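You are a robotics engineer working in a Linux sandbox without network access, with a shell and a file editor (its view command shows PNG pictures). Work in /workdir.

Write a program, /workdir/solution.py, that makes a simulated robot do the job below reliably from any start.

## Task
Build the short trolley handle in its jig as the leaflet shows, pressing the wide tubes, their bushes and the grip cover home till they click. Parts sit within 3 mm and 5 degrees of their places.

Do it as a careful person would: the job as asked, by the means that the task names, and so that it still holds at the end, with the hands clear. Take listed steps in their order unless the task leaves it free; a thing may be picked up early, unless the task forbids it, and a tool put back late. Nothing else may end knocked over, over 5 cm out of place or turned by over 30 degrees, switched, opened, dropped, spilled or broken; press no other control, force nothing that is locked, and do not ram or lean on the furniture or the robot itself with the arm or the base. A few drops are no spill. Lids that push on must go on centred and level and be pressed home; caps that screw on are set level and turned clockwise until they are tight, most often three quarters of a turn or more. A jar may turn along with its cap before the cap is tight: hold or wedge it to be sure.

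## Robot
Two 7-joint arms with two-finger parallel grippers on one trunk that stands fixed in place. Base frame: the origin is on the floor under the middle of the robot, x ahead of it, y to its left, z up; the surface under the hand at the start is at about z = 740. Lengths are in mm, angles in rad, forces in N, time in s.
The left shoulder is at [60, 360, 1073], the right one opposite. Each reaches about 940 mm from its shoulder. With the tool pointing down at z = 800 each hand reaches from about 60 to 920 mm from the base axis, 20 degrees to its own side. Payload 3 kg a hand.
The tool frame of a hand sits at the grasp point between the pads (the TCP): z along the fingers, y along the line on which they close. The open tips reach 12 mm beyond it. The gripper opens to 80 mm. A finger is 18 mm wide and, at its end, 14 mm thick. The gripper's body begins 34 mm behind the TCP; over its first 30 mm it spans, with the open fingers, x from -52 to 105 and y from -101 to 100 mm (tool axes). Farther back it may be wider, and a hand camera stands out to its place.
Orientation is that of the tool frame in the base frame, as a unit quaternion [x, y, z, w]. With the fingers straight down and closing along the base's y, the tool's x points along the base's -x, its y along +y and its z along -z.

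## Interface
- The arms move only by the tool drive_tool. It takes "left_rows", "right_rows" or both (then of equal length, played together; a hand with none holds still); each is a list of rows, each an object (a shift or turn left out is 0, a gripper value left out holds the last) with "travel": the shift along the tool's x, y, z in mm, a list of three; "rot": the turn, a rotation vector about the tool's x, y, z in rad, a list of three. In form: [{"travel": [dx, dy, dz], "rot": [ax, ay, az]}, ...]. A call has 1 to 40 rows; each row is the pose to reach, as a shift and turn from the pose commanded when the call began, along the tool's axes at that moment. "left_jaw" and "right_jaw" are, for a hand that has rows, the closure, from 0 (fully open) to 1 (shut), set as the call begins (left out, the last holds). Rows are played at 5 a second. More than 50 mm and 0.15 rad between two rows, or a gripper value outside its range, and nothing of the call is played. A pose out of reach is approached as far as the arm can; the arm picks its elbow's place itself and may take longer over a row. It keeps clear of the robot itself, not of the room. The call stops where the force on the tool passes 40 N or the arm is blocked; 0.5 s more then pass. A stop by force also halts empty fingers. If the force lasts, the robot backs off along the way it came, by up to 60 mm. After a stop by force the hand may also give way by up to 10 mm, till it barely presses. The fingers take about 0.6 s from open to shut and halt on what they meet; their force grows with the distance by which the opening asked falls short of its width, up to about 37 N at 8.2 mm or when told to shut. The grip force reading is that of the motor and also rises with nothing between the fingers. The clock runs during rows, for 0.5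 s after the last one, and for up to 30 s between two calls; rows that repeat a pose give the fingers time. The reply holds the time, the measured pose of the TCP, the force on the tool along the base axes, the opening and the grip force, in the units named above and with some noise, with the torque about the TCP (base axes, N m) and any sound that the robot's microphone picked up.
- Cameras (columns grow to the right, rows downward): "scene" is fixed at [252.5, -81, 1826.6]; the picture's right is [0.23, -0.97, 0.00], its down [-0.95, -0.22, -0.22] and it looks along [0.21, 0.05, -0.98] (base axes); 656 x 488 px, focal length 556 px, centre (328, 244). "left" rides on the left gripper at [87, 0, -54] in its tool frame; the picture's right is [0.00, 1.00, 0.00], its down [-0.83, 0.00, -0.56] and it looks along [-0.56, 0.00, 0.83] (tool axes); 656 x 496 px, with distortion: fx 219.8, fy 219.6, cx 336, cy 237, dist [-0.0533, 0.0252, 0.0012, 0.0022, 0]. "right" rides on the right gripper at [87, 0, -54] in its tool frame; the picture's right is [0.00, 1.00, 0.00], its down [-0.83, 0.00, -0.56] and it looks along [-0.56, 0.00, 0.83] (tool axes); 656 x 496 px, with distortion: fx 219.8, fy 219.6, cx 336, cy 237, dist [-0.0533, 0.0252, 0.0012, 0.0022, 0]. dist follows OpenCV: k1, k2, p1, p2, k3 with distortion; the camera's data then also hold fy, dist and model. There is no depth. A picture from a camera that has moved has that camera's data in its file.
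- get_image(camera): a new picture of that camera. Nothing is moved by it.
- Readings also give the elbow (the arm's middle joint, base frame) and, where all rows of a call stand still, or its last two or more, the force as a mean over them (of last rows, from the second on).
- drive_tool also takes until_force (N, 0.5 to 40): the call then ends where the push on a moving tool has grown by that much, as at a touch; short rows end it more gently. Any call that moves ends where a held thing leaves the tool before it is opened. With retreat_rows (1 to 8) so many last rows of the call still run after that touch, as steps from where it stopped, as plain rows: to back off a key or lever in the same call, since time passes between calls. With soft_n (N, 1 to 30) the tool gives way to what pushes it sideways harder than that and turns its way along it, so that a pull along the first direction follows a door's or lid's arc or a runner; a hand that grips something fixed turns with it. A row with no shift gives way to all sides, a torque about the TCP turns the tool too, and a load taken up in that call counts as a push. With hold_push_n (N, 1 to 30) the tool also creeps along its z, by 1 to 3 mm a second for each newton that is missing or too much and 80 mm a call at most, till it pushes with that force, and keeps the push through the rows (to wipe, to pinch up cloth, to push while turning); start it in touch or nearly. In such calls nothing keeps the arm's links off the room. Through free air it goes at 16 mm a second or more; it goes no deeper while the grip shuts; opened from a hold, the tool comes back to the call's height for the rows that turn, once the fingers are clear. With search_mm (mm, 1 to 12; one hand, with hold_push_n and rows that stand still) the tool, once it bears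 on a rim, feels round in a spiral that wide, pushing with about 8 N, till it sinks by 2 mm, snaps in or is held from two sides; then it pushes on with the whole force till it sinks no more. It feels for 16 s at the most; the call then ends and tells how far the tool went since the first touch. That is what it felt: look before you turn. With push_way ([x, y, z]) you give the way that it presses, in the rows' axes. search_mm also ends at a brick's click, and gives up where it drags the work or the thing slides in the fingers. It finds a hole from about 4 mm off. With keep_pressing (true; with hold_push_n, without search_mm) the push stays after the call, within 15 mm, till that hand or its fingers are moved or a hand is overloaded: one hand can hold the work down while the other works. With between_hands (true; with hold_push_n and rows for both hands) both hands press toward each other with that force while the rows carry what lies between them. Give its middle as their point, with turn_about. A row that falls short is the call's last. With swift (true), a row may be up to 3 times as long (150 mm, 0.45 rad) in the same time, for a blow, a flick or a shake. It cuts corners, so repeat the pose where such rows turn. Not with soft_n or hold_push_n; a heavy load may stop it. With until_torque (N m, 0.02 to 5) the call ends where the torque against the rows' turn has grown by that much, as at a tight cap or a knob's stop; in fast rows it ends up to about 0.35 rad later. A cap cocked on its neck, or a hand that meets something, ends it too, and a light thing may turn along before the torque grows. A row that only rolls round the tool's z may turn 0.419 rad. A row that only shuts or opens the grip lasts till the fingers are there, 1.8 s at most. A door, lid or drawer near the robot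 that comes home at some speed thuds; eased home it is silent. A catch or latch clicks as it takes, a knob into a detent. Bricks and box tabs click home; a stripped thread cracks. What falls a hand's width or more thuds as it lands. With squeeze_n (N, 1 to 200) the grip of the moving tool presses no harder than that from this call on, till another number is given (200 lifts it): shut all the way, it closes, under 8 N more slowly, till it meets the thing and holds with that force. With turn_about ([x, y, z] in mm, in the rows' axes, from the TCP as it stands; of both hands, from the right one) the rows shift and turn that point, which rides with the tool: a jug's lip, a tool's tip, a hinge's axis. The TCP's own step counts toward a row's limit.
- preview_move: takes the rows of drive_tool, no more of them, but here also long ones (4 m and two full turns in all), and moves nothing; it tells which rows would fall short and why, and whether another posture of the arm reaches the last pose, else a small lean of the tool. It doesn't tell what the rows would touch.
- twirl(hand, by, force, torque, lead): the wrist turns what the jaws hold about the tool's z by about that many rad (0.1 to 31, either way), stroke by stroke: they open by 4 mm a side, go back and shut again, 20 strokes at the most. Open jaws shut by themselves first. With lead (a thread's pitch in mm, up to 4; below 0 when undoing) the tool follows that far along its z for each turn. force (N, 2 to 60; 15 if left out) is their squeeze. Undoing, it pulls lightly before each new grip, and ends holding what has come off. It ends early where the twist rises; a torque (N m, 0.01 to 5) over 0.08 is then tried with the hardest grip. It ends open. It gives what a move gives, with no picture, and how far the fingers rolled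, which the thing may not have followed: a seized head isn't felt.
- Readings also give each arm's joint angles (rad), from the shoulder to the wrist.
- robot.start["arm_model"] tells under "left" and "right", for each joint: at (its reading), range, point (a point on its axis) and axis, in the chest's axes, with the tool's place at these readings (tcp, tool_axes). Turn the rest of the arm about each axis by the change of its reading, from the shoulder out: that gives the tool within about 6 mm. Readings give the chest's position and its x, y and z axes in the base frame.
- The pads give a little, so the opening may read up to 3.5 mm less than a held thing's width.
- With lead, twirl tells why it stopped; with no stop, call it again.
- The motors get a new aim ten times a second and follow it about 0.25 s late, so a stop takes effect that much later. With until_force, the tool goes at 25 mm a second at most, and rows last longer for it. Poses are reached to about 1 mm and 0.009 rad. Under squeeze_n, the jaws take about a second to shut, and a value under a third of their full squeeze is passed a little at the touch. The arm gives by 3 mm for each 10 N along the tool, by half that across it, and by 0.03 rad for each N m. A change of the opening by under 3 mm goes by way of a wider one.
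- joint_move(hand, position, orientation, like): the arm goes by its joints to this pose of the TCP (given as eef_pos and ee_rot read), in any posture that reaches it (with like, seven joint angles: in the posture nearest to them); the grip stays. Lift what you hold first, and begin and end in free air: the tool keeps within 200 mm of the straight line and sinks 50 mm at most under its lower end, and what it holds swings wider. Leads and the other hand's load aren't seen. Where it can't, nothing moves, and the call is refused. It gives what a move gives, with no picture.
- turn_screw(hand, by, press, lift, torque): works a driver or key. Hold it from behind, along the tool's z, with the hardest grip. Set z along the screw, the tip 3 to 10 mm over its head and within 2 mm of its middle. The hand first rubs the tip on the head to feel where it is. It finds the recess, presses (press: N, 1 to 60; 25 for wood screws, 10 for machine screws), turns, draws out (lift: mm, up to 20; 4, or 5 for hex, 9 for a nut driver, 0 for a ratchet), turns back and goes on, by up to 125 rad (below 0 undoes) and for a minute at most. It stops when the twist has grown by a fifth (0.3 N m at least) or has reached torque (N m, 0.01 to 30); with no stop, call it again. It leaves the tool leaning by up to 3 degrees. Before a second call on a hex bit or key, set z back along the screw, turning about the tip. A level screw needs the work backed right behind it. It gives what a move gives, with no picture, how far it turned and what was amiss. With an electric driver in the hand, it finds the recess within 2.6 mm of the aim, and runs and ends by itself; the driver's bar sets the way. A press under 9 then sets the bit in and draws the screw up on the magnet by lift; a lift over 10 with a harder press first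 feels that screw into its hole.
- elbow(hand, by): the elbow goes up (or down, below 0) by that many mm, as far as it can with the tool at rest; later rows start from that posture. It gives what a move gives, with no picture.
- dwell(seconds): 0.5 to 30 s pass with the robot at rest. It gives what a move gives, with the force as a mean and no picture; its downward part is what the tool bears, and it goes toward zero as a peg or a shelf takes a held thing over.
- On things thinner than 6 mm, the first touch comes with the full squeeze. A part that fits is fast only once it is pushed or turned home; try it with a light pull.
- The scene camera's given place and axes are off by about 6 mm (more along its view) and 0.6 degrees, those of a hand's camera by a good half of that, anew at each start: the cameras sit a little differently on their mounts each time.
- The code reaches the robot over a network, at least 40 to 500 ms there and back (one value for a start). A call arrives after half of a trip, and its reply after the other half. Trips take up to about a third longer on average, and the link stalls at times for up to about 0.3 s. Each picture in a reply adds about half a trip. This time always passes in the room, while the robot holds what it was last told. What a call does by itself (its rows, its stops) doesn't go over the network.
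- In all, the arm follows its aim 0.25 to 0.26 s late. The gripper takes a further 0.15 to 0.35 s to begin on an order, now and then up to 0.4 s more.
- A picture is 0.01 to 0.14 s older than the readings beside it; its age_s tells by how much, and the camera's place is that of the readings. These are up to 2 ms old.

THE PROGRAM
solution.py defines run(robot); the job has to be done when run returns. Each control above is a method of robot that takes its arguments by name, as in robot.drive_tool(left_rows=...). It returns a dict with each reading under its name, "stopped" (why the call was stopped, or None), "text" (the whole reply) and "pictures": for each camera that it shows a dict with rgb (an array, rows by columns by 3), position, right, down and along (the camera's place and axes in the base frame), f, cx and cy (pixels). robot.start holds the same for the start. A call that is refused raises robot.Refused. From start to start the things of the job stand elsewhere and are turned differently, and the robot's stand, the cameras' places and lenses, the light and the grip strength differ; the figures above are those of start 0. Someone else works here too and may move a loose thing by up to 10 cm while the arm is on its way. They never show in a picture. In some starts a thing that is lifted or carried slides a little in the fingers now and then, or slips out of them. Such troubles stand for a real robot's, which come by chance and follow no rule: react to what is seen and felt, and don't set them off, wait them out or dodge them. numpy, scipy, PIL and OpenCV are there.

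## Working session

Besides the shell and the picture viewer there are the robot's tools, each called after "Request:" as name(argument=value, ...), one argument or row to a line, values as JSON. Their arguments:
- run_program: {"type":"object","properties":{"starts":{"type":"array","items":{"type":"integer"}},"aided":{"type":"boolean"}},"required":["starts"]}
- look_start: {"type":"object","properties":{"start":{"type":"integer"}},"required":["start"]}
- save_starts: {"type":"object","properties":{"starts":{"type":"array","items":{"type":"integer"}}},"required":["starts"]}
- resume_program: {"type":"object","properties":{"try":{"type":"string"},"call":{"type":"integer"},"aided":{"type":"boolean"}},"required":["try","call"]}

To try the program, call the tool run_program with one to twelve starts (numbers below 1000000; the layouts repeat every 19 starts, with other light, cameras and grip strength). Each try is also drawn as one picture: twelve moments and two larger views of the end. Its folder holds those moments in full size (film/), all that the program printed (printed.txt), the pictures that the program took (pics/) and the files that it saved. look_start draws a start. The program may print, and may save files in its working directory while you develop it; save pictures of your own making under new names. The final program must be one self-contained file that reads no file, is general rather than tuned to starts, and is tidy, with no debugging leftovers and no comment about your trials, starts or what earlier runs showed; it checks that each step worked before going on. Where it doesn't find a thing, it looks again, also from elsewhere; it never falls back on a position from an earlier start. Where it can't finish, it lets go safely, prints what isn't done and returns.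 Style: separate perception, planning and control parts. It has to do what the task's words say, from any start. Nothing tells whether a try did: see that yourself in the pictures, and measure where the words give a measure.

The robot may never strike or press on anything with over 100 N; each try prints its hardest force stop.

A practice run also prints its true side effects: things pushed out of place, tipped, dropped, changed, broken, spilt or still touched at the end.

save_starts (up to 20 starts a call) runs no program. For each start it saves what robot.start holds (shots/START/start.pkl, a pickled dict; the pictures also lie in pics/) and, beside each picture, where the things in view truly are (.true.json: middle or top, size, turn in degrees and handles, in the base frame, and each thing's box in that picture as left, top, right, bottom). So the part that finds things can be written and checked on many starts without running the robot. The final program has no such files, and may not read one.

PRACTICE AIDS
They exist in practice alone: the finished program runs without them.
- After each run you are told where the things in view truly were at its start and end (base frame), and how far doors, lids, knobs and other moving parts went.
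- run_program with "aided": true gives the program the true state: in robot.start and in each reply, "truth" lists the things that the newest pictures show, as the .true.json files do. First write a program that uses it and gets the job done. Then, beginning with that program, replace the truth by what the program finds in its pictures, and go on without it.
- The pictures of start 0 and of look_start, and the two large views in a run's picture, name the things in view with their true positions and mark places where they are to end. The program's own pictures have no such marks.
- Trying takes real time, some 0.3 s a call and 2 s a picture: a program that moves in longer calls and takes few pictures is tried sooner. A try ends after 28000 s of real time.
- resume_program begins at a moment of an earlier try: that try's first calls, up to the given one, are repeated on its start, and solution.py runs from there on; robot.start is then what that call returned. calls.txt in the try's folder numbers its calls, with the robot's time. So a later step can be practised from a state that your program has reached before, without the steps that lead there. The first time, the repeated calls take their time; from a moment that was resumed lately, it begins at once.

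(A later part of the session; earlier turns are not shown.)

```bash
cd /workdir; cat src/70_task.py
```

```text
# ======================================================================
# Control: the job
# ======================================================================

PROBES = [0.6 * k ** 0.5 * np.array([np.cos(2.4 * k), np.sin(2.4 * k)]) for k in range(18)]


class Builder:
    """Builds the handle, one checked move after the other."""

    def __init__(self, robot):
        self.world = World()
        self.hands = left, right = [Hand(robot, side) for side in ("left", "right")]
        left.other, right.other = right, left
        self.wander = 60 * X        # by how much a renewed scan is shifted

    # ---- moving about and looking ----

    def terrain(self):
        return Terrain(self.world, floor=self.world.floor)

    def park(self, hand):
        """Takes the hand out of the way, and the arm back into its usual posture."""
        if length(hand.tool[:3, 3] - hand.home[:3, 3]) > 60:
            with suppress(OutOfReach):
                hand.travel(route(hand, self.terrain(), hand.home))
        if hand.twisted or length(hand.tool[:3, 3] - hand.home[:3, 3]) > 60:
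            with suppress(OutOfReach):
                hand.move(at_height(hand.aim, hand.home[2, 3]))
            hand.swing(hand.home)

    def go(self, hand, goal):
        """Takes the hand to the goal, or as near above it as is clear."""
        self.park(hand.other)
        try:
            hand.travel(route(hand, self.terrain(), goal))
        except OutOfReach:
            hand.failures.append(goal)
            self.park(hand)
            raise

    def nearer_hand(self, place):
        return min(self.hands, key=lambda hand: length(hand.arm.shoulder - place) + 0.2 * length(hand.tool[:3, 3] - place))

    def look(self, hand):
        view = hand.look()
        self.world.audit(view, hand.held() + hand.other.held())
        return view

    def look_round(self, hand, target, distance, count, taken=()):
        views = []
        if hand.twisted:
            self.park(hand)
        for tool in outlooks(hand, self.terrain(), target, distance, count, taken):
            with suppress(OutOfReach):
                self.go(hand, tool)
                views.append(self.look(hand))
        return views

    def scan(self, hand, shift_by=(0, 0, 0)):
        """Views of this hand's side of the table."""
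        middle = self.world.jig.centre + shift_by
        return [view for ahead, aside, count in ((0, 0, 4), (200, 80, 2), (70, 330, 3))
                for view in self.look_round(hand, middle + [ahead, aside * hand.arm.outward, 0], 350, count)]

    def survey(self):
        """Finds the jig, calibrates the cameras on it, and takes stock of the table."""
        world, views = self.world, []
        for aside, hand in itertools.product((100, 350), self.hands):
            if not world.jig:
                self.go(hand, aimed((600, aside * hand.arm.outward, 1030), -20 * DEG * hand.arm.outward, -10 * DEG))
                views.append(hand.look())
                world.find_jig(views)
        if not world.jig:
            raise Trouble("the jig is not to be seen")
        log('jig', world.jig)  # DEV
        views += [view for hand in self.hands for view in self.scan(hand)]
        calibrate(self.hands, views, [world.jig], [], reaches=(12, 9, 5, 2.5, 1.5))
        log('cal', world.jig, *[untwist(inverse(h.given_mount) @ h.mount) * [1, 1, 1, 57.3, 57.3, 57.3] for h in self.hands])  # DEV
        world.take_stock(views)
        views += [view for hand in self.hands[::-1] for view in self.look_round(hand, world.jig.centre, 160, 4)]
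        marks = [thing for thing in world.things() if thing.level and not thing.shape.round and thing.shape is not LEAFLET]
        calibrate(self.hands, views, marks, world.things(), reaches=(4, 2.5, 1.5, 1.5))
        log('cal', world.jig, *[untwist(inverse(h.given_mount) @ h.mount) * [1, 1, 1, 57.3, 57.3, 57.3] for h in self.hands])  # DEV
        world.frame = world.jig.pose
        log('MOUNTS', [h.mount.round(6).tolist() for h in self.hands])  # DEV
        if world.incomplete:
            self.hunt(world.finder(views, *WORK_AREA))

    def hunt(self, finder):
        """Takes a near look at whatever, in the finder's views, may be a missing part."""
        world = self.world
        for shape, _ in itertools.product(PARTS, range(3)):
            if world.missing(shape):
                guess = world.suspect(finder, shape)
                if guess.merit > 0.2:
                    world.review(guess, self.look_round(self.nearer_hand(guess.centre), guess.centre, 170, 4))

    def search(self, needed):
        """Looks for the missing parts: round the places from which they went, and for a needed one everywhere."""
        world = self.world
        for hand in self.hands:
            world.clues, hand.drops = world.clues + hand.drops, []
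        while world.clues:
            place = np.array([*world.clues.pop()[:2], TABLE])
            if world.incomplete:
                views = self.look_round(self.nearer_hand(place), place, 280, 4)
                world.recheck(views, place)
                self.hunt(world.finder(views, place, (220, 220)))
        if world.missing(needed) and not world.parts(needed):
            self.wander = carry(turn(Z * 2.4), self.wander)
            self.hunt(world.finder([view for hand in self.hands for view in self.scan(hand, self.wander)], *WORK_AREA))
        if world.missing(needed) and not world.parts(needed):
            world.give_benefit(needed)
        world.doubts = []

    # ---- handling parts ----

    def approach(self, plan):
        """Takes the fingers to the part, with ever nearer looks at it."""
        hand, part, expected = plan.hand, plan.thing, plan.thing.pose
        views = self.look_round(hand, part.centre, 190, 2 - part.level, [shift(z=40) @ part.pose @ plan.grasp])
        if views and not self.world.update(part, views):
            raise Trouble("the part is not where it was")
        hand.release(plan.opening)
        near = at_height(part.pose @ plan.grasp, part.skin(20)[:, 2].max() + 24)
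        self.go(hand, near)
        if hand.move(near, 10, until_force=6):
            raise Trouble("the hand met something on its way down")
        if not self.world.update(part, [*views, self.look(hand)]):
            raise Trouble("the part is not where it was")
        goal = part.pose @ plan.grasp
        if length((goal - expected @ plan.grasp)[:3, 3]) > 4 or angle_between(part.pose, expected) > 6 * DEG:
            raise Trouble("the part lies otherwise than it seemed")
        hand.failures.append(goal)
        hand.move(at_height(goal, near[2, 3] - 6))
        if hand.move(goal, 4, until_force=5):
            raise Trouble("the fingers met something")
        hand.settle(goal, (1.5, 0.5, 1))

    def shove(self, plan):
        hand, stroke = plan.hand, (plan.goal - plan.thing.pose)[:3, 3]
        self.approach(plan)
        self.world.lose(plan.thing, plan.thing.centre + stroke)
        if hand.move(shift(*stroke) @ hand.aim, 4, until_force=6):
            hand.move(shift(*-3 * stroke / length(stroke)) @ hand.aim)

    def pick(self, plan):
        hand, part = plan.hand, plan.thing
        self.approach(plan)
        self.world.loose.remove(part)
        self.world.hints += [part, Thing(part.shape, plan.goal, False)]
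        if not hand.grip(part, plan):
            self.let_go(hand, plan.opening, part.centre)
            raise Trouble("the fingers did not get the part")
        hand.look(); log('GRIP', part.shape.name, hand.side, hand.grasp.round(5).tolist())  # DEV
        hand.failures.pop()

    def lift(self, plan):
        hand = plan.hand
        if hand.move(shift(z=24) @ hand.aim, 6, until_force=15):
            hand.failures.append(hand.tool)
            self.let_go(hand, plan.opening, plan.thing.centre)
            raise Trouble("the part is caught")

    def let_go(self, hand, opening, place):
        hand.release(opening)
        self.world.clues.append(place)

    def bring(self, plan):
        """Carries the part to above its goal and looks how it sits in the fingers."""
        hand = plan.hand
        self.go(hand, plan.goal @ hand.grasp)
        if not hand.rough:
            hand.grasp = measure_grasp(hand, [self.look(hand)])
        if length((hand.grasp - plan.grasp)[:3, 3]) > 3 or angle_between(hand.grasp, plan.grasp) > 4 * DEG:
            raise Trouble("the part has slid in the fingers")

    def set_down(self, plan):
        hand = plan.hand
        goal, doubt = plan.goal @ hand.grasp, 12 if hand.rough else 5
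        if not hand.move(shift(z=doubt) @ goal, 5, until_force=3):
            hand.move(shift(z=-doubt) @ goal, 1.5, until_force=3)
        if hand.tool[2, 3] > goal[2, 3] + doubt:
            hand.failures.append(goal)
            raise Trouble("the place on the table is not free")
        self.let_go(hand, hand.width + SLACKS[-1], hand.held()[0].centre)

    def hand_over(self, plan):
        """One hand holds the part out, and the other takes it."""
        giver, taker, relay = plan.hand, plan.relay.hand, plan.relay
        for hand in self.hands:
            self.park(hand)
        taker.release(relay.opening)
        giver.failures.append(plan.goal @ giver.grasp)
        try:
            giver.swing(plan.goal @ giver.grasp)
            views = [giver.look()]
            giver.grasp = measure_grasp(giver, views)
            taker.swing(plan.goal @ relay.grasp @ shift(z=-STAND_OFF))
            taker.move(giver.held()[0].pose @ relay.grasp @ shift(z=-50), 10, until_force=4)
            giver.grasp = measure_grasp(giver, [*views, taker.look()])
            part = giver.held()[0]
            if taker.move(part.pose @ relay.grasp @ shift(z=-35), 5, until_force=4) or taker.move(
                    part.pose @ relay.grasp, 3, until_force=4):
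                raise Trouble("the hands met")
            taker.settle(part.pose @ relay.grasp, (1, 0.4, 1))
            if not taker.grip(part, relay):
                taker.release(relay.opening)
                raise Trouble("the other hand did not get the part")
            giver.release(giver.width + SLACKS[-1])
            giver.failures.pop()
        finally:
            for hand in sorted(self.hands, key=lambda hand: bool(hand.load)):
                if length(giver.tool[:3, 3] - taker.tool[:3, 3]) < 200:
                    with suppress(OutOfReach):
                        hand.move(hand.aim @ shift(z=-STAND_OFF), 10)
                hand.swing(hand.home)

    def insert(self, plan):
        """Feels the part into its seat, presses it home and lets go. False if a click that was due did not come."""
        hand, step, seated = plan.hand, plan.step, self.world.seated(plan.step)
        end, clicks = carry(plan.goal, step.shape.centre)[2] - seated.centre[2], hand.clicks
        home, rim = shift(z=-end) @ plan.goal @ hand.grasp, step.entry

        def height():
            return hand.held()[0].centre[2] - seated.centre[2]

        def down():
            return height() < end + np.clip(step.entry / 3, 2.5, 4) + 2 * (hand.clicks > clicks)

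        def lower(force):
            levels = [height()]
            while levels[-1] > end - 1.5:
                levels.append(levels[-1] - (4 if end + 8 < levels[-1] < step.entry - 4 else 1.5))
            hand.follow([shift(z=level - height()) @ hand.aim for level in levels], until_force=force, soft_n=2)

        if height() > rim and hand.move(shift(z=rim + 7) @ home, 5, until_force=4):
            raise Trouble("the part met something above its seat")
        for offset in PROBES:
            if height() > rim and not hand.move(shift(*offset, rim + 4) @ home, 3, until_force=4):
                hand.settle(shift(*offset, rim + 4) @ home, 0.8)
            lower(3)
            rim = max(rim, height())
            for force in (6, 10):
                if not down() and height() < rim - 1:
                    lower(force)
            log('probe', offset[:2], 'height', height() - end, 'at', (hand.tool - home)[:2, 3], 'clicks', hand.clicks - clicks)  # DEV
            if down():
                break
            hand.move(shift(z=rim + 4 - height()) @ hand.aim, 6)
        else:
            hand.failures.append(plan.goal @ hand.grasp)
            raise Trouble("the part does not go in")
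        for force in (step.press, 2 * step.press) if step.press else ():
            hand.move(shift(z=-0.7 * force) @ hand.aim, 1.2, until_force=force)
            if hand.clicks > clicks or not step.clicks:
                break
        log('pressed', height() - end, 'clicks', hand.clicks - clicks)  # DEV
        hand.release(hand.width + SLACKS[-1])
        return hand.clicks > clicks or not step.clicks

    def confirm(self, plan):
        """Looks whether the part sits in its place, and how the handle now stands."""
        hand, world, part = plan.hand, self.world, self.world.seated(plan.step)
        world.built.append(part)
        self.go(hand, shift(z=40) @ hand.aim)
        views = [self.look(hand)]
        for count in (1, 3):
            views += self.look_round(hand, part.centre, 170, count, [view.tool for view in views])
            if world.sits(part, views):
                return world.measure_handle(views)
        world.built.pop()
        world.clues.append(part.centre)
        raise Trouble("the part does not sit in its place")

    # ---- the steps ----

    def next_plan(self, step):
        world, hands = self.world, self.hands
        for hand in hands:
            for part in hand.held():
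                onward = part.shape is step.shape and not hand.rough and plan_part(world, hands, part, hand)
                return onward or plan_aside(world, hands, part, hand)
        rescues = (plan_rescue(world, hands, part) for part in world.loose if part.shape is not step.shape)
        return next(filter(None, rescues), None) or min(
            (plan_part(world, hands, part) for part in world.parts(step.shape)), key=cost_of, default=None)

    def advance(self, step):
        """Makes one move toward the end of the step."""
        world, done = self.world, len(self.world.built)
        if not any(hand.load for hand in self.hands):
            self.search(step.shape)
        if len(world.built) > done:
            return
        plan = self.next_plan(step)
        if not plan:
            for part in world.parts(step.shape):
                world.lose(part, part.centre)
            raise Trouble("the part is not to be found, or not to be got at")
        log('PLAN', plan.hand.side, plan.thing, 'cost', plan.cost, 'w', plan.width, plan.opening, plan.thing.pose @ plan.grasp, '->', 'seat' if plan.step else 'relay' if plan.relay else 'rough' if plan.rough else 'shove' if plan.shove else 'aside', plan.goal @ plan.grasp, plan.relay and plan.goal @ plan.relay.grasp)  # DEV
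        if plan.shove:
            return self.shove(plan)
        in_seat = plan.step and world.in_seat(plan.thing, step, step.entry - 3)
        if not plan.hand.load:
            self.pick(plan)
            if not in_seat:
                self.lift(plan)
        if plan.relay:
            return self.hand_over(plan)
        if not in_seat:
            self.bring(plan)
        if not plan.step:
            return self.set_down(plan)
        if self.insert(plan) or in_seat:
            return self.confirm(plan)
        world.loose.append(world.seated(step))
        raise Trouble("no click was heard")

    def build(self):
        self.survey()
        for done, step in enumerate(STEPS):
            for _ in range(ATTEMPTS):
                try:
                    self.advance(step)
                except Trouble as trouble:
                    print(f"{step.shape.name}: {trouble}")
                if len(self.world.built) > done:
                    break
            else:
                raise Trouble(f"the {step.shape.name} could not be fitted")

    def withdraw(self):
        """Puts down what is still held, and takes the hands away."""
        for hand, _ in itertools.product(self.hands, range(3)):
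            with suppress(Trouble):
                for part in hand.held():
                    if plan := plan_aside(self.world, self.hands, part, hand):
                        self.bring(plan)
                        self.set_down(plan)
                self.park(hand)


def run(robot):
    builder = Builder(robot)
    try:
        builder.build()
    except (Trouble, robot.Refused) as trouble:
        print(f"Giving up: {trouble}")
    builder.withdraw()
    left = [step.shape.name for step in STEPS[len(builder.world.built):]]
    print("Not fitted: " + ", ".join(left) if left else "The handle is built.")
```

```bash
cd /workdir; cat src/00_head.py src/10_geometry.py src/20_parts.py
```

```text
import copy
import itertools
from contextlib import suppress
from dataclasses import dataclass, replace
from functools import cached_property, lru_cache

import cv2
import numpy as np
from scipy import ndimage
from scipy.spatial import ConvexHull, cKDTree
from scipy.spatial.transform import Rotation

PIXEL_ORIGIN = -0.5
LAST_FREE_ROW = 400
FINE_REACH = 3
LEAST_TIPPING_ANGLE = 0.14
FULL_OPENING = 80.0
AIM_FILTER = 0.3
ROW_TURN = 0.12
JOINT_MARGIN = 0.08
WRIST_RADIUS = 58.0
WORK_AREA = (750.0, 100.0), (420.0, 720.0)
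SHOULDER = (60.0, 360.0)
HEADROOM = 18.0
TIP_GAP = 1.0
MEETING_HEIGHT = 1170.0
STAND_OFF = 110.0
SLACKS = 16.0, 9.0
MOST_LEAN = np.radians(52)
AWKWARD = 4.0
ATTEMPTS = 16
DOUBTFUL, LIKELY, SURE = 0.3, 0.52, 0.7
DEBUG = {}  # DEV
def log(*a): pass  # DEV
def trace(*a): pass  # DEV


# ======================================================================
# Geometry: poses are 4 x 4 matrices, lengths mm, angles rad
# ======================================================================

X, Y, Z = np.eye(3)
DEG = np.pi / 180
BOTH = (1, -1)


def pose(rotation=np.eye(3), position=(0, 0, 0)):
    T = np.eye(4)
    T[:3, :3] = rotation
    T[:3, 3] = position
    return T


def shift(x=0.0, y=0.0, z=0.0):
    return pose(position=(x, y, z))


def turn(rotvec):
    return pose(cv2.Rodrigues(np.array(rotvec, float))[0])


def twist(v):
    """The pose made of the shift v[:3] and the rotation vector v[3:]."""
    T = turn(v[3:6])
    T[:3, 3] = v[:3]
    return T


def untwist(T):
    return np.r_[T[:3, 3], Rotation.from_matrix(T[:3, :3]).as_rotvec()]


def inverse(T):
    return pose(T[:3, :3].T, -T[:3, :3].T @ T[:3, 3])


def about(point, T):
    """The move T, made about a point instead of the origin."""
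    return shift(*point) @ T @ shift(*-np.asarray(point))


def carry(T, points):
    """The points as one pose, or each of a stack of poses, places them."""
    moved = np.asarray(points, float) @ T[..., :3, :3].swapaxes(-1, -2)
    return moved + (T[:3, 3] if T.ndim == 2 else T[:, None, :3, 3])


def lattice(*axes):
    return np.stack(np.meshgrid(*axes, indexing="ij"), -1).reshape(-1, len(axes))


def length(v):
    return np.linalg.norm(v, axis=-1)


def angle_between(A, B):
    return np.arccos(np.clip((np.sum(A[:3, :3] * B[:3, :3]) - 1) / 2, -1, 1))


def wrap(angle):
    return (angle + np.pi) % (2 * np.pi) - np.pi


def at_height(T, z):
    return shift(z=z - T[2, 3]) @ T


def stack(rotations, positions):
    """Many poses from as many rotations and positions."""
    poses = np.tile(np.eye(4), (len(positions), 1, 1))
    poses[:, :3, :3], poses[:, :3, 3] = rotations, positions
    return poses


class Block:
    """An upright prism with rounded corners, less the prisms in `holes`."""

    SIDES = np.array([X, Y, (X + Y) / 2 ** 0.5, (X - Y) / 2 ** 0.5, Z])

    def __init__(self, size, span, radius=0.0, at=(0, 0), holes=(), colour=None, rims=(0, 1)):
        self.half = np.array([size[0], size[1], span[1] - span[0]]) / 2
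        self.centre = np.array([at[0], at[1], (span[0] + span[1]) / 2])
        self.span, self.radius, self.holes, self.colour, self.rims = span, radius, holes, colour, rims
        corner = (self.half[0] + self.half[1] - 2 * radius) / 2 ** 0.5 + radius
        self.extent = np.array([self.half[0], self.half[1], corner, corner, self.half[2]])
        self.corners = self.centre + self.half * list(itertools.product(BOTH, repeat=3))

    def holds(self, points, grow=0.0):
        return np.all(np.abs((points - self.centre) @ self.SIDES.T) <= self.extent + grow, -1)

    def skin(self, step):
        points = lattice(*(np.linspace(-h, h, int(2 * h / step) + 2) for h in self.half))
        points = points[np.any(np.abs(points) == self.half, 1)]
        core = np.clip(points[:, :2], self.radius - self.half[:2], self.half[:2] - self.radius)
        out = points[:, :2] - core
        points[:, :2] = core + out * np.minimum(1, self.radius / (length(out) + 1e-9))[:, None]
        return points + self.centre

    def crossing(self, eye, rays, grow):
        """Where the rays from the eye enter and leave the prism, in ray lengths."""
        offset = self.SIDES @ (self.centre - eye)
        slope = 1 / (self.SIDES @ rays.T + 1e-12)
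        middle, reach = offset[:, None] * slope, (self.extent + grow)[:, None] * np.abs(slope)
        return (middle - reach).max(0), (middle + reach).min(0)

    def outline(self, z, step):
        """Points round the prism at height z, and the step from each to the next."""
        core, points = self.half[:2] - self.radius, []
        corners = core * np.array([[1, 1], [-1, 1], [-1, -1], [1, -1], [1, 1]])
        for k in range(4):
            out = np.array([-np.sin(k * np.pi / 2), np.cos(k * np.pi / 2)])
            n = int(self.radius * np.pi / 2 / step + 0.53)
            for a in (k + (np.arange(n) + 0.5) / max(n, 1)) * np.pi / 2:
                way = np.array([np.cos(a), np.sin(a)]) * self.radius
                points.append([*(corners[k] + way), z, -way[1] * np.pi / 2 / n, way[0] * np.pi / 2 / n, 0])
            side = corners[k + 1] - corners[k]
            n = min(int(length(side) / step + 0.53), 60)
            for t in (np.arange(n) + 0.5) / max(n, 1):
                points.append([*(corners[k] + t * side + out * self.radius), z, *(side / n), 0])
        return np.reshape(points, (-1, 6)) + [*self.centre[:2], 0, 0, 0, 0]

    def flanks(self, eye, step):
        """Points on the two upright lines that bound the prism as the eye sees it."""
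        way = eye[:2] - self.centre[:2]
        if np.all(np.abs(way) < self.half[:2] + 1):
            return np.zeros((0, 6))
        corners = (self.half[:2] - self.radius) * np.array([[1, 1], [-1, 1], [-1, -1], [1, -1]])
        rays = corners - way
        ahead = np.arctan2(-way[1], -way[0])
        bearings = wrap(np.arctan2(rays[:, 1], rays[:, 0]) - ahead)
        n = max(int(2 * self.half[2] / step + 0.53), 1)
        points = []
        for sign in (1, -1):
            grazing = bearings + sign * np.arcsin(np.minimum(self.radius / length(rays), 1))
            k = np.argmax(sign * grazing)
            a = ahead + grazing[k]
            spot = self.centre[:2] + corners[k] + sign * self.radius * np.array([-np.sin(a), np.cos(a)])
            rise = 2 * self.half[2] / n
            points += [[*spot, self.span[0] + (i + 0.5) * rise, 0, 0, rise] for i in range(n)]
        return np.array(points)


class Shape:
    """A rigid thing made of blocks. Its frame lies in the middle of its underside."""

    STEP = 1.5

    def __init__(self, name, colour, blocks, reversible=False):
        self.name, self.colour, self.blocks = name, colour, blocks
        self.colours = sorted({b.colour or colour for b in blocks})
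        self.corners = np.vstack([block.corners for block in blocks])
        self.low, self.high = self.corners.min(0), self.corners.max(0)
        self.size, self.centre = self.high - self.low, (self.high + self.low) / 2
        self.radius = length(self.size) / 2
        self.round = len(blocks) == 1 and blocks[0].radius == blocks[0].half[0]
        self.symmetries = [about(self.centre, turn(axis * np.pi)) for axis in (0 * Z, Z, X, Y)[:2 + 2 * reversible]]
        self.rims = [b.outline(b.span[k], self.STEP)
                     for solid in blocks for b in (solid, *solid.holes) for k in b.rims]

    def turn_between(self, A, B):
        """The angle by which two poses of the shape differ, as far as that can be seen."""
        if self.round:
            return np.arccos(min(abs(A[:3, 2] @ B[:3, 2]), 1))
        return min(angle_between(A @ S, B) for S in self.symmetries)

    @lru_cache
    def skin(self, step):
        """Points on the outside of the blocks, about `step` apart."""
        return np.vstack([block.skin(step) for block in self.blocks])

    def holds(self, points, grow=0.0):
        """The number of the block in whose matter each point lies, or -1."""
        which = np.full(len(points), -1)
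        for k, block in enumerate(self.blocks):
            hollow = np.any([hole.holds(points, -grow) for hole in block.holes], 0)
            which[block.holds(points, grow) & ~hollow] = k
        return which

    def scatter(self, grow):
        return np.random.default_rng(0).uniform(self.low - grow, self.high + grow, (6000, 3))

    @cached_property
    def matter(self):
        """Points spread through the matter, by colour."""
        points = self.scatter(0)
        points = points[self.holds(points) >= 0][:120]
        colours = np.array([self.blocks[k].colour or self.colour for k in self.holds(points)])
        return {str(colour): points[colours == colour] for colour in set(colours)}

    @cached_property
    def halo(self):
        """Points in the air round the shape."""
        points = self.scatter(9)
        near, far = (np.any([b.holds(points, grow) for b in self.blocks], 0) for grow in (4, 9))
        return points[far & ~near][:80]

    @cached_property
    def balance(self):
        points = self.scatter(0)
        return np.mean([carry(S, points[self.holds(points) >= 0].mean(0)) for S in self.symmetries], 0)

    @cached_property
    def rests(self):
        """The different poses in which it stays on a level surface, with its centre over the origin."""
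        rests = []
        for *down, offset in sorted(ConvexHull(self.corners).equations.tolist(), key=lambda face: face[2]):
            twins = [S[:3, :3] @ down for S in self.symmetries]
            if any(max(twins @ -T[2, :3]) > 0.999 or self.round and abs(down[2] + T[2, 2]) < 0.01 for T in rests):
                continue
            T = pose(Rotation.align_vectors([-Z], [down])[0].as_matrix())
            T = shift(*-carry(T, self.centre)[:2], -offset) @ T
            placed, balance = carry(T, self.corners), carry(T, self.balance)
            sides = ConvexHull(placed[placed[:, 2] < 0.3, :2]).equations
            if -np.max(sides @ [*balance[:2], 1]) > balance[2] * np.tan(LEAST_TIPPING_ANGLE):
                rests.append(T)
        return rests

    def edges(self, eye):
        """Edge points, their steps and their curve numbers for an eye in the shape's frame."""
        curves = self.rims + [b.flanks(eye, self.STEP) for b in self.blocks]
        data = np.vstack(curves)
        return data[:, :3], data[:, 3:], np.repeat(np.arange(len(curves)), [len(c) for c in curves])

    def cast(self, eye, rays, grow=0.0):
        """How far each ray goes till it hits the shape (inf: it misses), and which block it hits."""
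        depth, which = np.full(len(rays), np.inf), np.zeros(len(rays), int)
        for k, block in enumerate(self.blocks):
            enter, leave = block.crossing(eye, rays, grow * (1 + block.radius / 4))
            near = np.flatnonzero((enter < leave) & (leave > 0))
            enter, leave = enter[near], leave[near]
            gaps = [hole.crossing(eye, rays[near], abs(grow) + 0.01) for hole in block.holes]
            for start, end in gaps + gaps[-2::-1]:
                enter = np.where((start <= enter) & (enter < end), end, enter)
            hit = (enter < leave) & (enter < depth[near])
            depth[near[hit]], which[near[hit]] = enter[hit], k
        return depth, which


# ======================================================================
# The kit: its parts, and the leaflet's steps
# ======================================================================

TABLE = 740.0
LEGS = (70, -70)


def funnel(mouth, bore, span, at=(0, 0)):
    """A bore whose upper end is chamfered."""
    low, high = span
    return [Block(mouth, (high - 1.6, high), 1, at, rims=(1,)), Block(bore, (low, high - 1.6), 0, at)]


def cylinder(diameter, span, at=(0, 0), **options):
    return Block((diameter, diameter), span, diameter / 2, at, **options)


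JIG = Shape("jig", "green", [
    Block((249.6, 83.7), (0, 9.4), 3),
    Block((198, 49.3), (9.4, 14.3), 3, holes=[Block((191.3, 41), (9.4, 14.3))], colour="metal"),
    *(cylinder(10.5, (9.4, 10.4), (116 * i, 33 * j), colour="metal", rims=(0,)) for i in BOTH for j in BOTH),
    *(cylinder(9, (9.4, 14.4), (116 * i, 33 * j), colour="metal", rims=()) for i in BOTH for j in BOTH)])
FOOT = Shape("foot bracket", "black", [
    Block((189.6, 39.7), (0, 15.4), 3),
    *(Block((36.2, 28.1), (15.4, 33.6), 3, (x, 0), funnel((31.7, 23.8), (28.6, 20.6), (15.8, 33.6), (x, 0)))
      for x in LEGS)])
WIDE_TUBE = Shape("wide tube", "gloss", [
    Block((27.7, 19.8), (0, 80), 2.5, holes=[Block((24.2, 16.2), (0, 80), 1)])], reversible=True)
BUSH = Shape("guide bush", "white", [
    Block((36, 27.9), (0, 9.7), 3, holes=[Block((30, 22), (0, 8), 1), Block((22.7, 14.5), (8, 9.7), rims=())]),
    Block((29.8, 21.9), (9.7, 21.8), 3, holes=funnel((26.1, 17.7), (22.7, 14.5), (8, 21.8)))])
NARROW_TUBE = Shape("narrow tube", "steel", [
    Block((22, 13.9), (0, 13.6), 2.5, colour="black"),
    Block((22, 13.9), (13.6, 119.8), 2.5, holes=[Block((18.5, 10.3), (40, 119.8), 1, rims=(1,))], rims=(1,))])
BEZEL = Shape("top bezel", "grey", [
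    Block((191.7, 39.5), (0, 11.9), 6,
          holes=[hole for x in LEGS for hole in funnel((34.2, 26), (31, 23.1), (0, 11.9), (x, 0))])])
SHELL = Shape("grip shell", "black", [
    Block((175.9, 33.8), (12.2, 29.7), 6, holes=[
        Block((170.2, 28), (15.9, 29.7)),
        *(hole for x in LEGS for hole in funnel((10.1, 10.1), (7, 7), (12.2, 15.9), (x, 0)))]),
    *(Block((30.5, 22.7), (0, 12.2), 3, (x, 0), [Block((25.5, 17.5), (0, 12.2), 1, (x, 0), rims=(0,))])
      for x in LEGS),
    *(cylinder(7, (15.9, 27), (30 * i, 0)) for i in BOTH),
    *(Block((3.8, 6.3), (15.9, 43.8), 0, (52.1 * i, 10.6 * j)) for i in BOTH for j in BOTH),
    *(Block((6, 11.6), (15.9, 43.8), 0, (81.9 * i, 0)) for i in BOTH)])
SPRING = Shape("return spring", "coil", [cylinder(12, (0, 22))], reversible=True)
ROD = Shape("push rod", "brass", [cylinder(5.9, (0, 104.6))], reversible=True)
BAR = Shape("button bar", "white", [
    Block((155.6, 13.9), (0, 5.7), 1), Block((35.6, 13.6), (5.7, 19), 3, colour="red")])
COVER = Shape("grip cover", "grey", [
    Block((175.7, 34.1), (0, 18.4), 6, holes=[Block((37.8, 15.4), (15.7, 18.4)), Block((170.6, 28.6), (0, 15.7))])])
TUBE_STAND = Shape("tube stand", "beige", [
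    Block((183.5, 115.6), (0, 7.2), 3),
    *(block for y in (30, -30) for block in (
        Block((36, 28.1), (7.2, 21.6), 3, (-62, y), [Block((30, 22), (7.2, 21.6), 0, (-62, y))]),
        Block((30, 22.3), (7.2, 25.6), 3, (4, y), [Block((24, 16), (7.2, 25.6), 0, (4, y))]),
        cylinder(15.7, (7.2, 29.5), (64, y), holes=[cylinder(8, (7.2, 29.5), (64, y))])))])
SPRING_STAND = Shape("spring stand", "beige", [
    Block((79.9, 35.7), (0, 5.3), 3), *(cylinder(6, (5.3, 16), (22 * i, 0)) for i in BOTH)])
LEAFLET = Shape("leaflet", "white", [Block((420, 320), (0, 2)), Block((424, 24), (0, 14), at=(0, -164), rims=())])
JIG.rests = TUBE_STAND.rests = SPRING_STAND.rests = [np.eye(4)]
LEAFLET.rests = [turn(X * 55 * DEG) @ shift(y=160)]
LEAFLET.matter = {"white": lattice(np.linspace(-206, 206, 16), (-157, -152, -145, -130, -100), [1])}
LEAFLET.halo = carry(inverse(LEAFLET.rests[0]), np.vstack([
    lattice(np.linspace(-200, 200, 16), (-4, -10, -25), [2]), lattice((-235, -215, 215, 235), (10, 30, 50), [2])]))

PARTS = BAR, FOOT, SHELL, BEZEL, COVER, WIDE_TUBE, NARROW_TUBE, ROD, BUSH, SPRING   # the plainest to see first
STAND_SLOTS = [(shape, shift(x, y, 8)) for shape, x in ((NARROW_TUBE, 4), (ROD, 64)) for y in (30, -30)]


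@dataclass(frozen=True)
class Step:
    """One part going to its seat, `x` along the jig and `z` over the table."""

    shape: Shape
    x: float
    z: float
    entry: float            # how far over its seat it first meets the others
    press: float = 8.0      # the force that seats it
    drop: float = 0.0       # from how far over its seat it slides home by itself
    clicks: bool = False

    @property
    def seat(self):
        return shift(self.x, 0, self.z)


STEPS = [
    Step(FOOT, 0, 10, entry=5),
    *(Step(WIDE_TUBE, x, 26, entry=18, press=12, clicks=True) for x in LEGS),
    *(Step(BUSH, x, 98, entry=8, press=12, clicks=True) for x in LEGS),
    *(Step(NARROW_TUBE, x, 26, entry=94) for x in LEGS),
    Step(BEZEL, 0, 108, entry=12),
    Step(SHELL, 0, 134, entry=12),
    *(Step(SPRING, 30 * side, 150, entry=12, press=0, drop=4) for side in BOTH),
    *(Step(ROD, x, 66, entry=84, press=0, drop=36) for x in LEGS),
    Step(BAR, 0, 172, entry=6, press=0),
    Step(COVER, 0, 164, entry=14, press=12, clicks=True)]


@lru_cache
def fingers(opening):
    """The fingers as they stand before the hand's camera, in the tool frame."""
    return Shape("fingers", "metal", [block for side in BOTH for block in (
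        Block((20, 15), (-7, 13), at=(0, side * (opening / 2 + 7))),
        Block((23, 22), (-22, -5), at=(0, side * (opening / 2 + 14))),
        Block((26, 24), (-40, -22), at=(0, side * (opening / 2 + 20))))])
```

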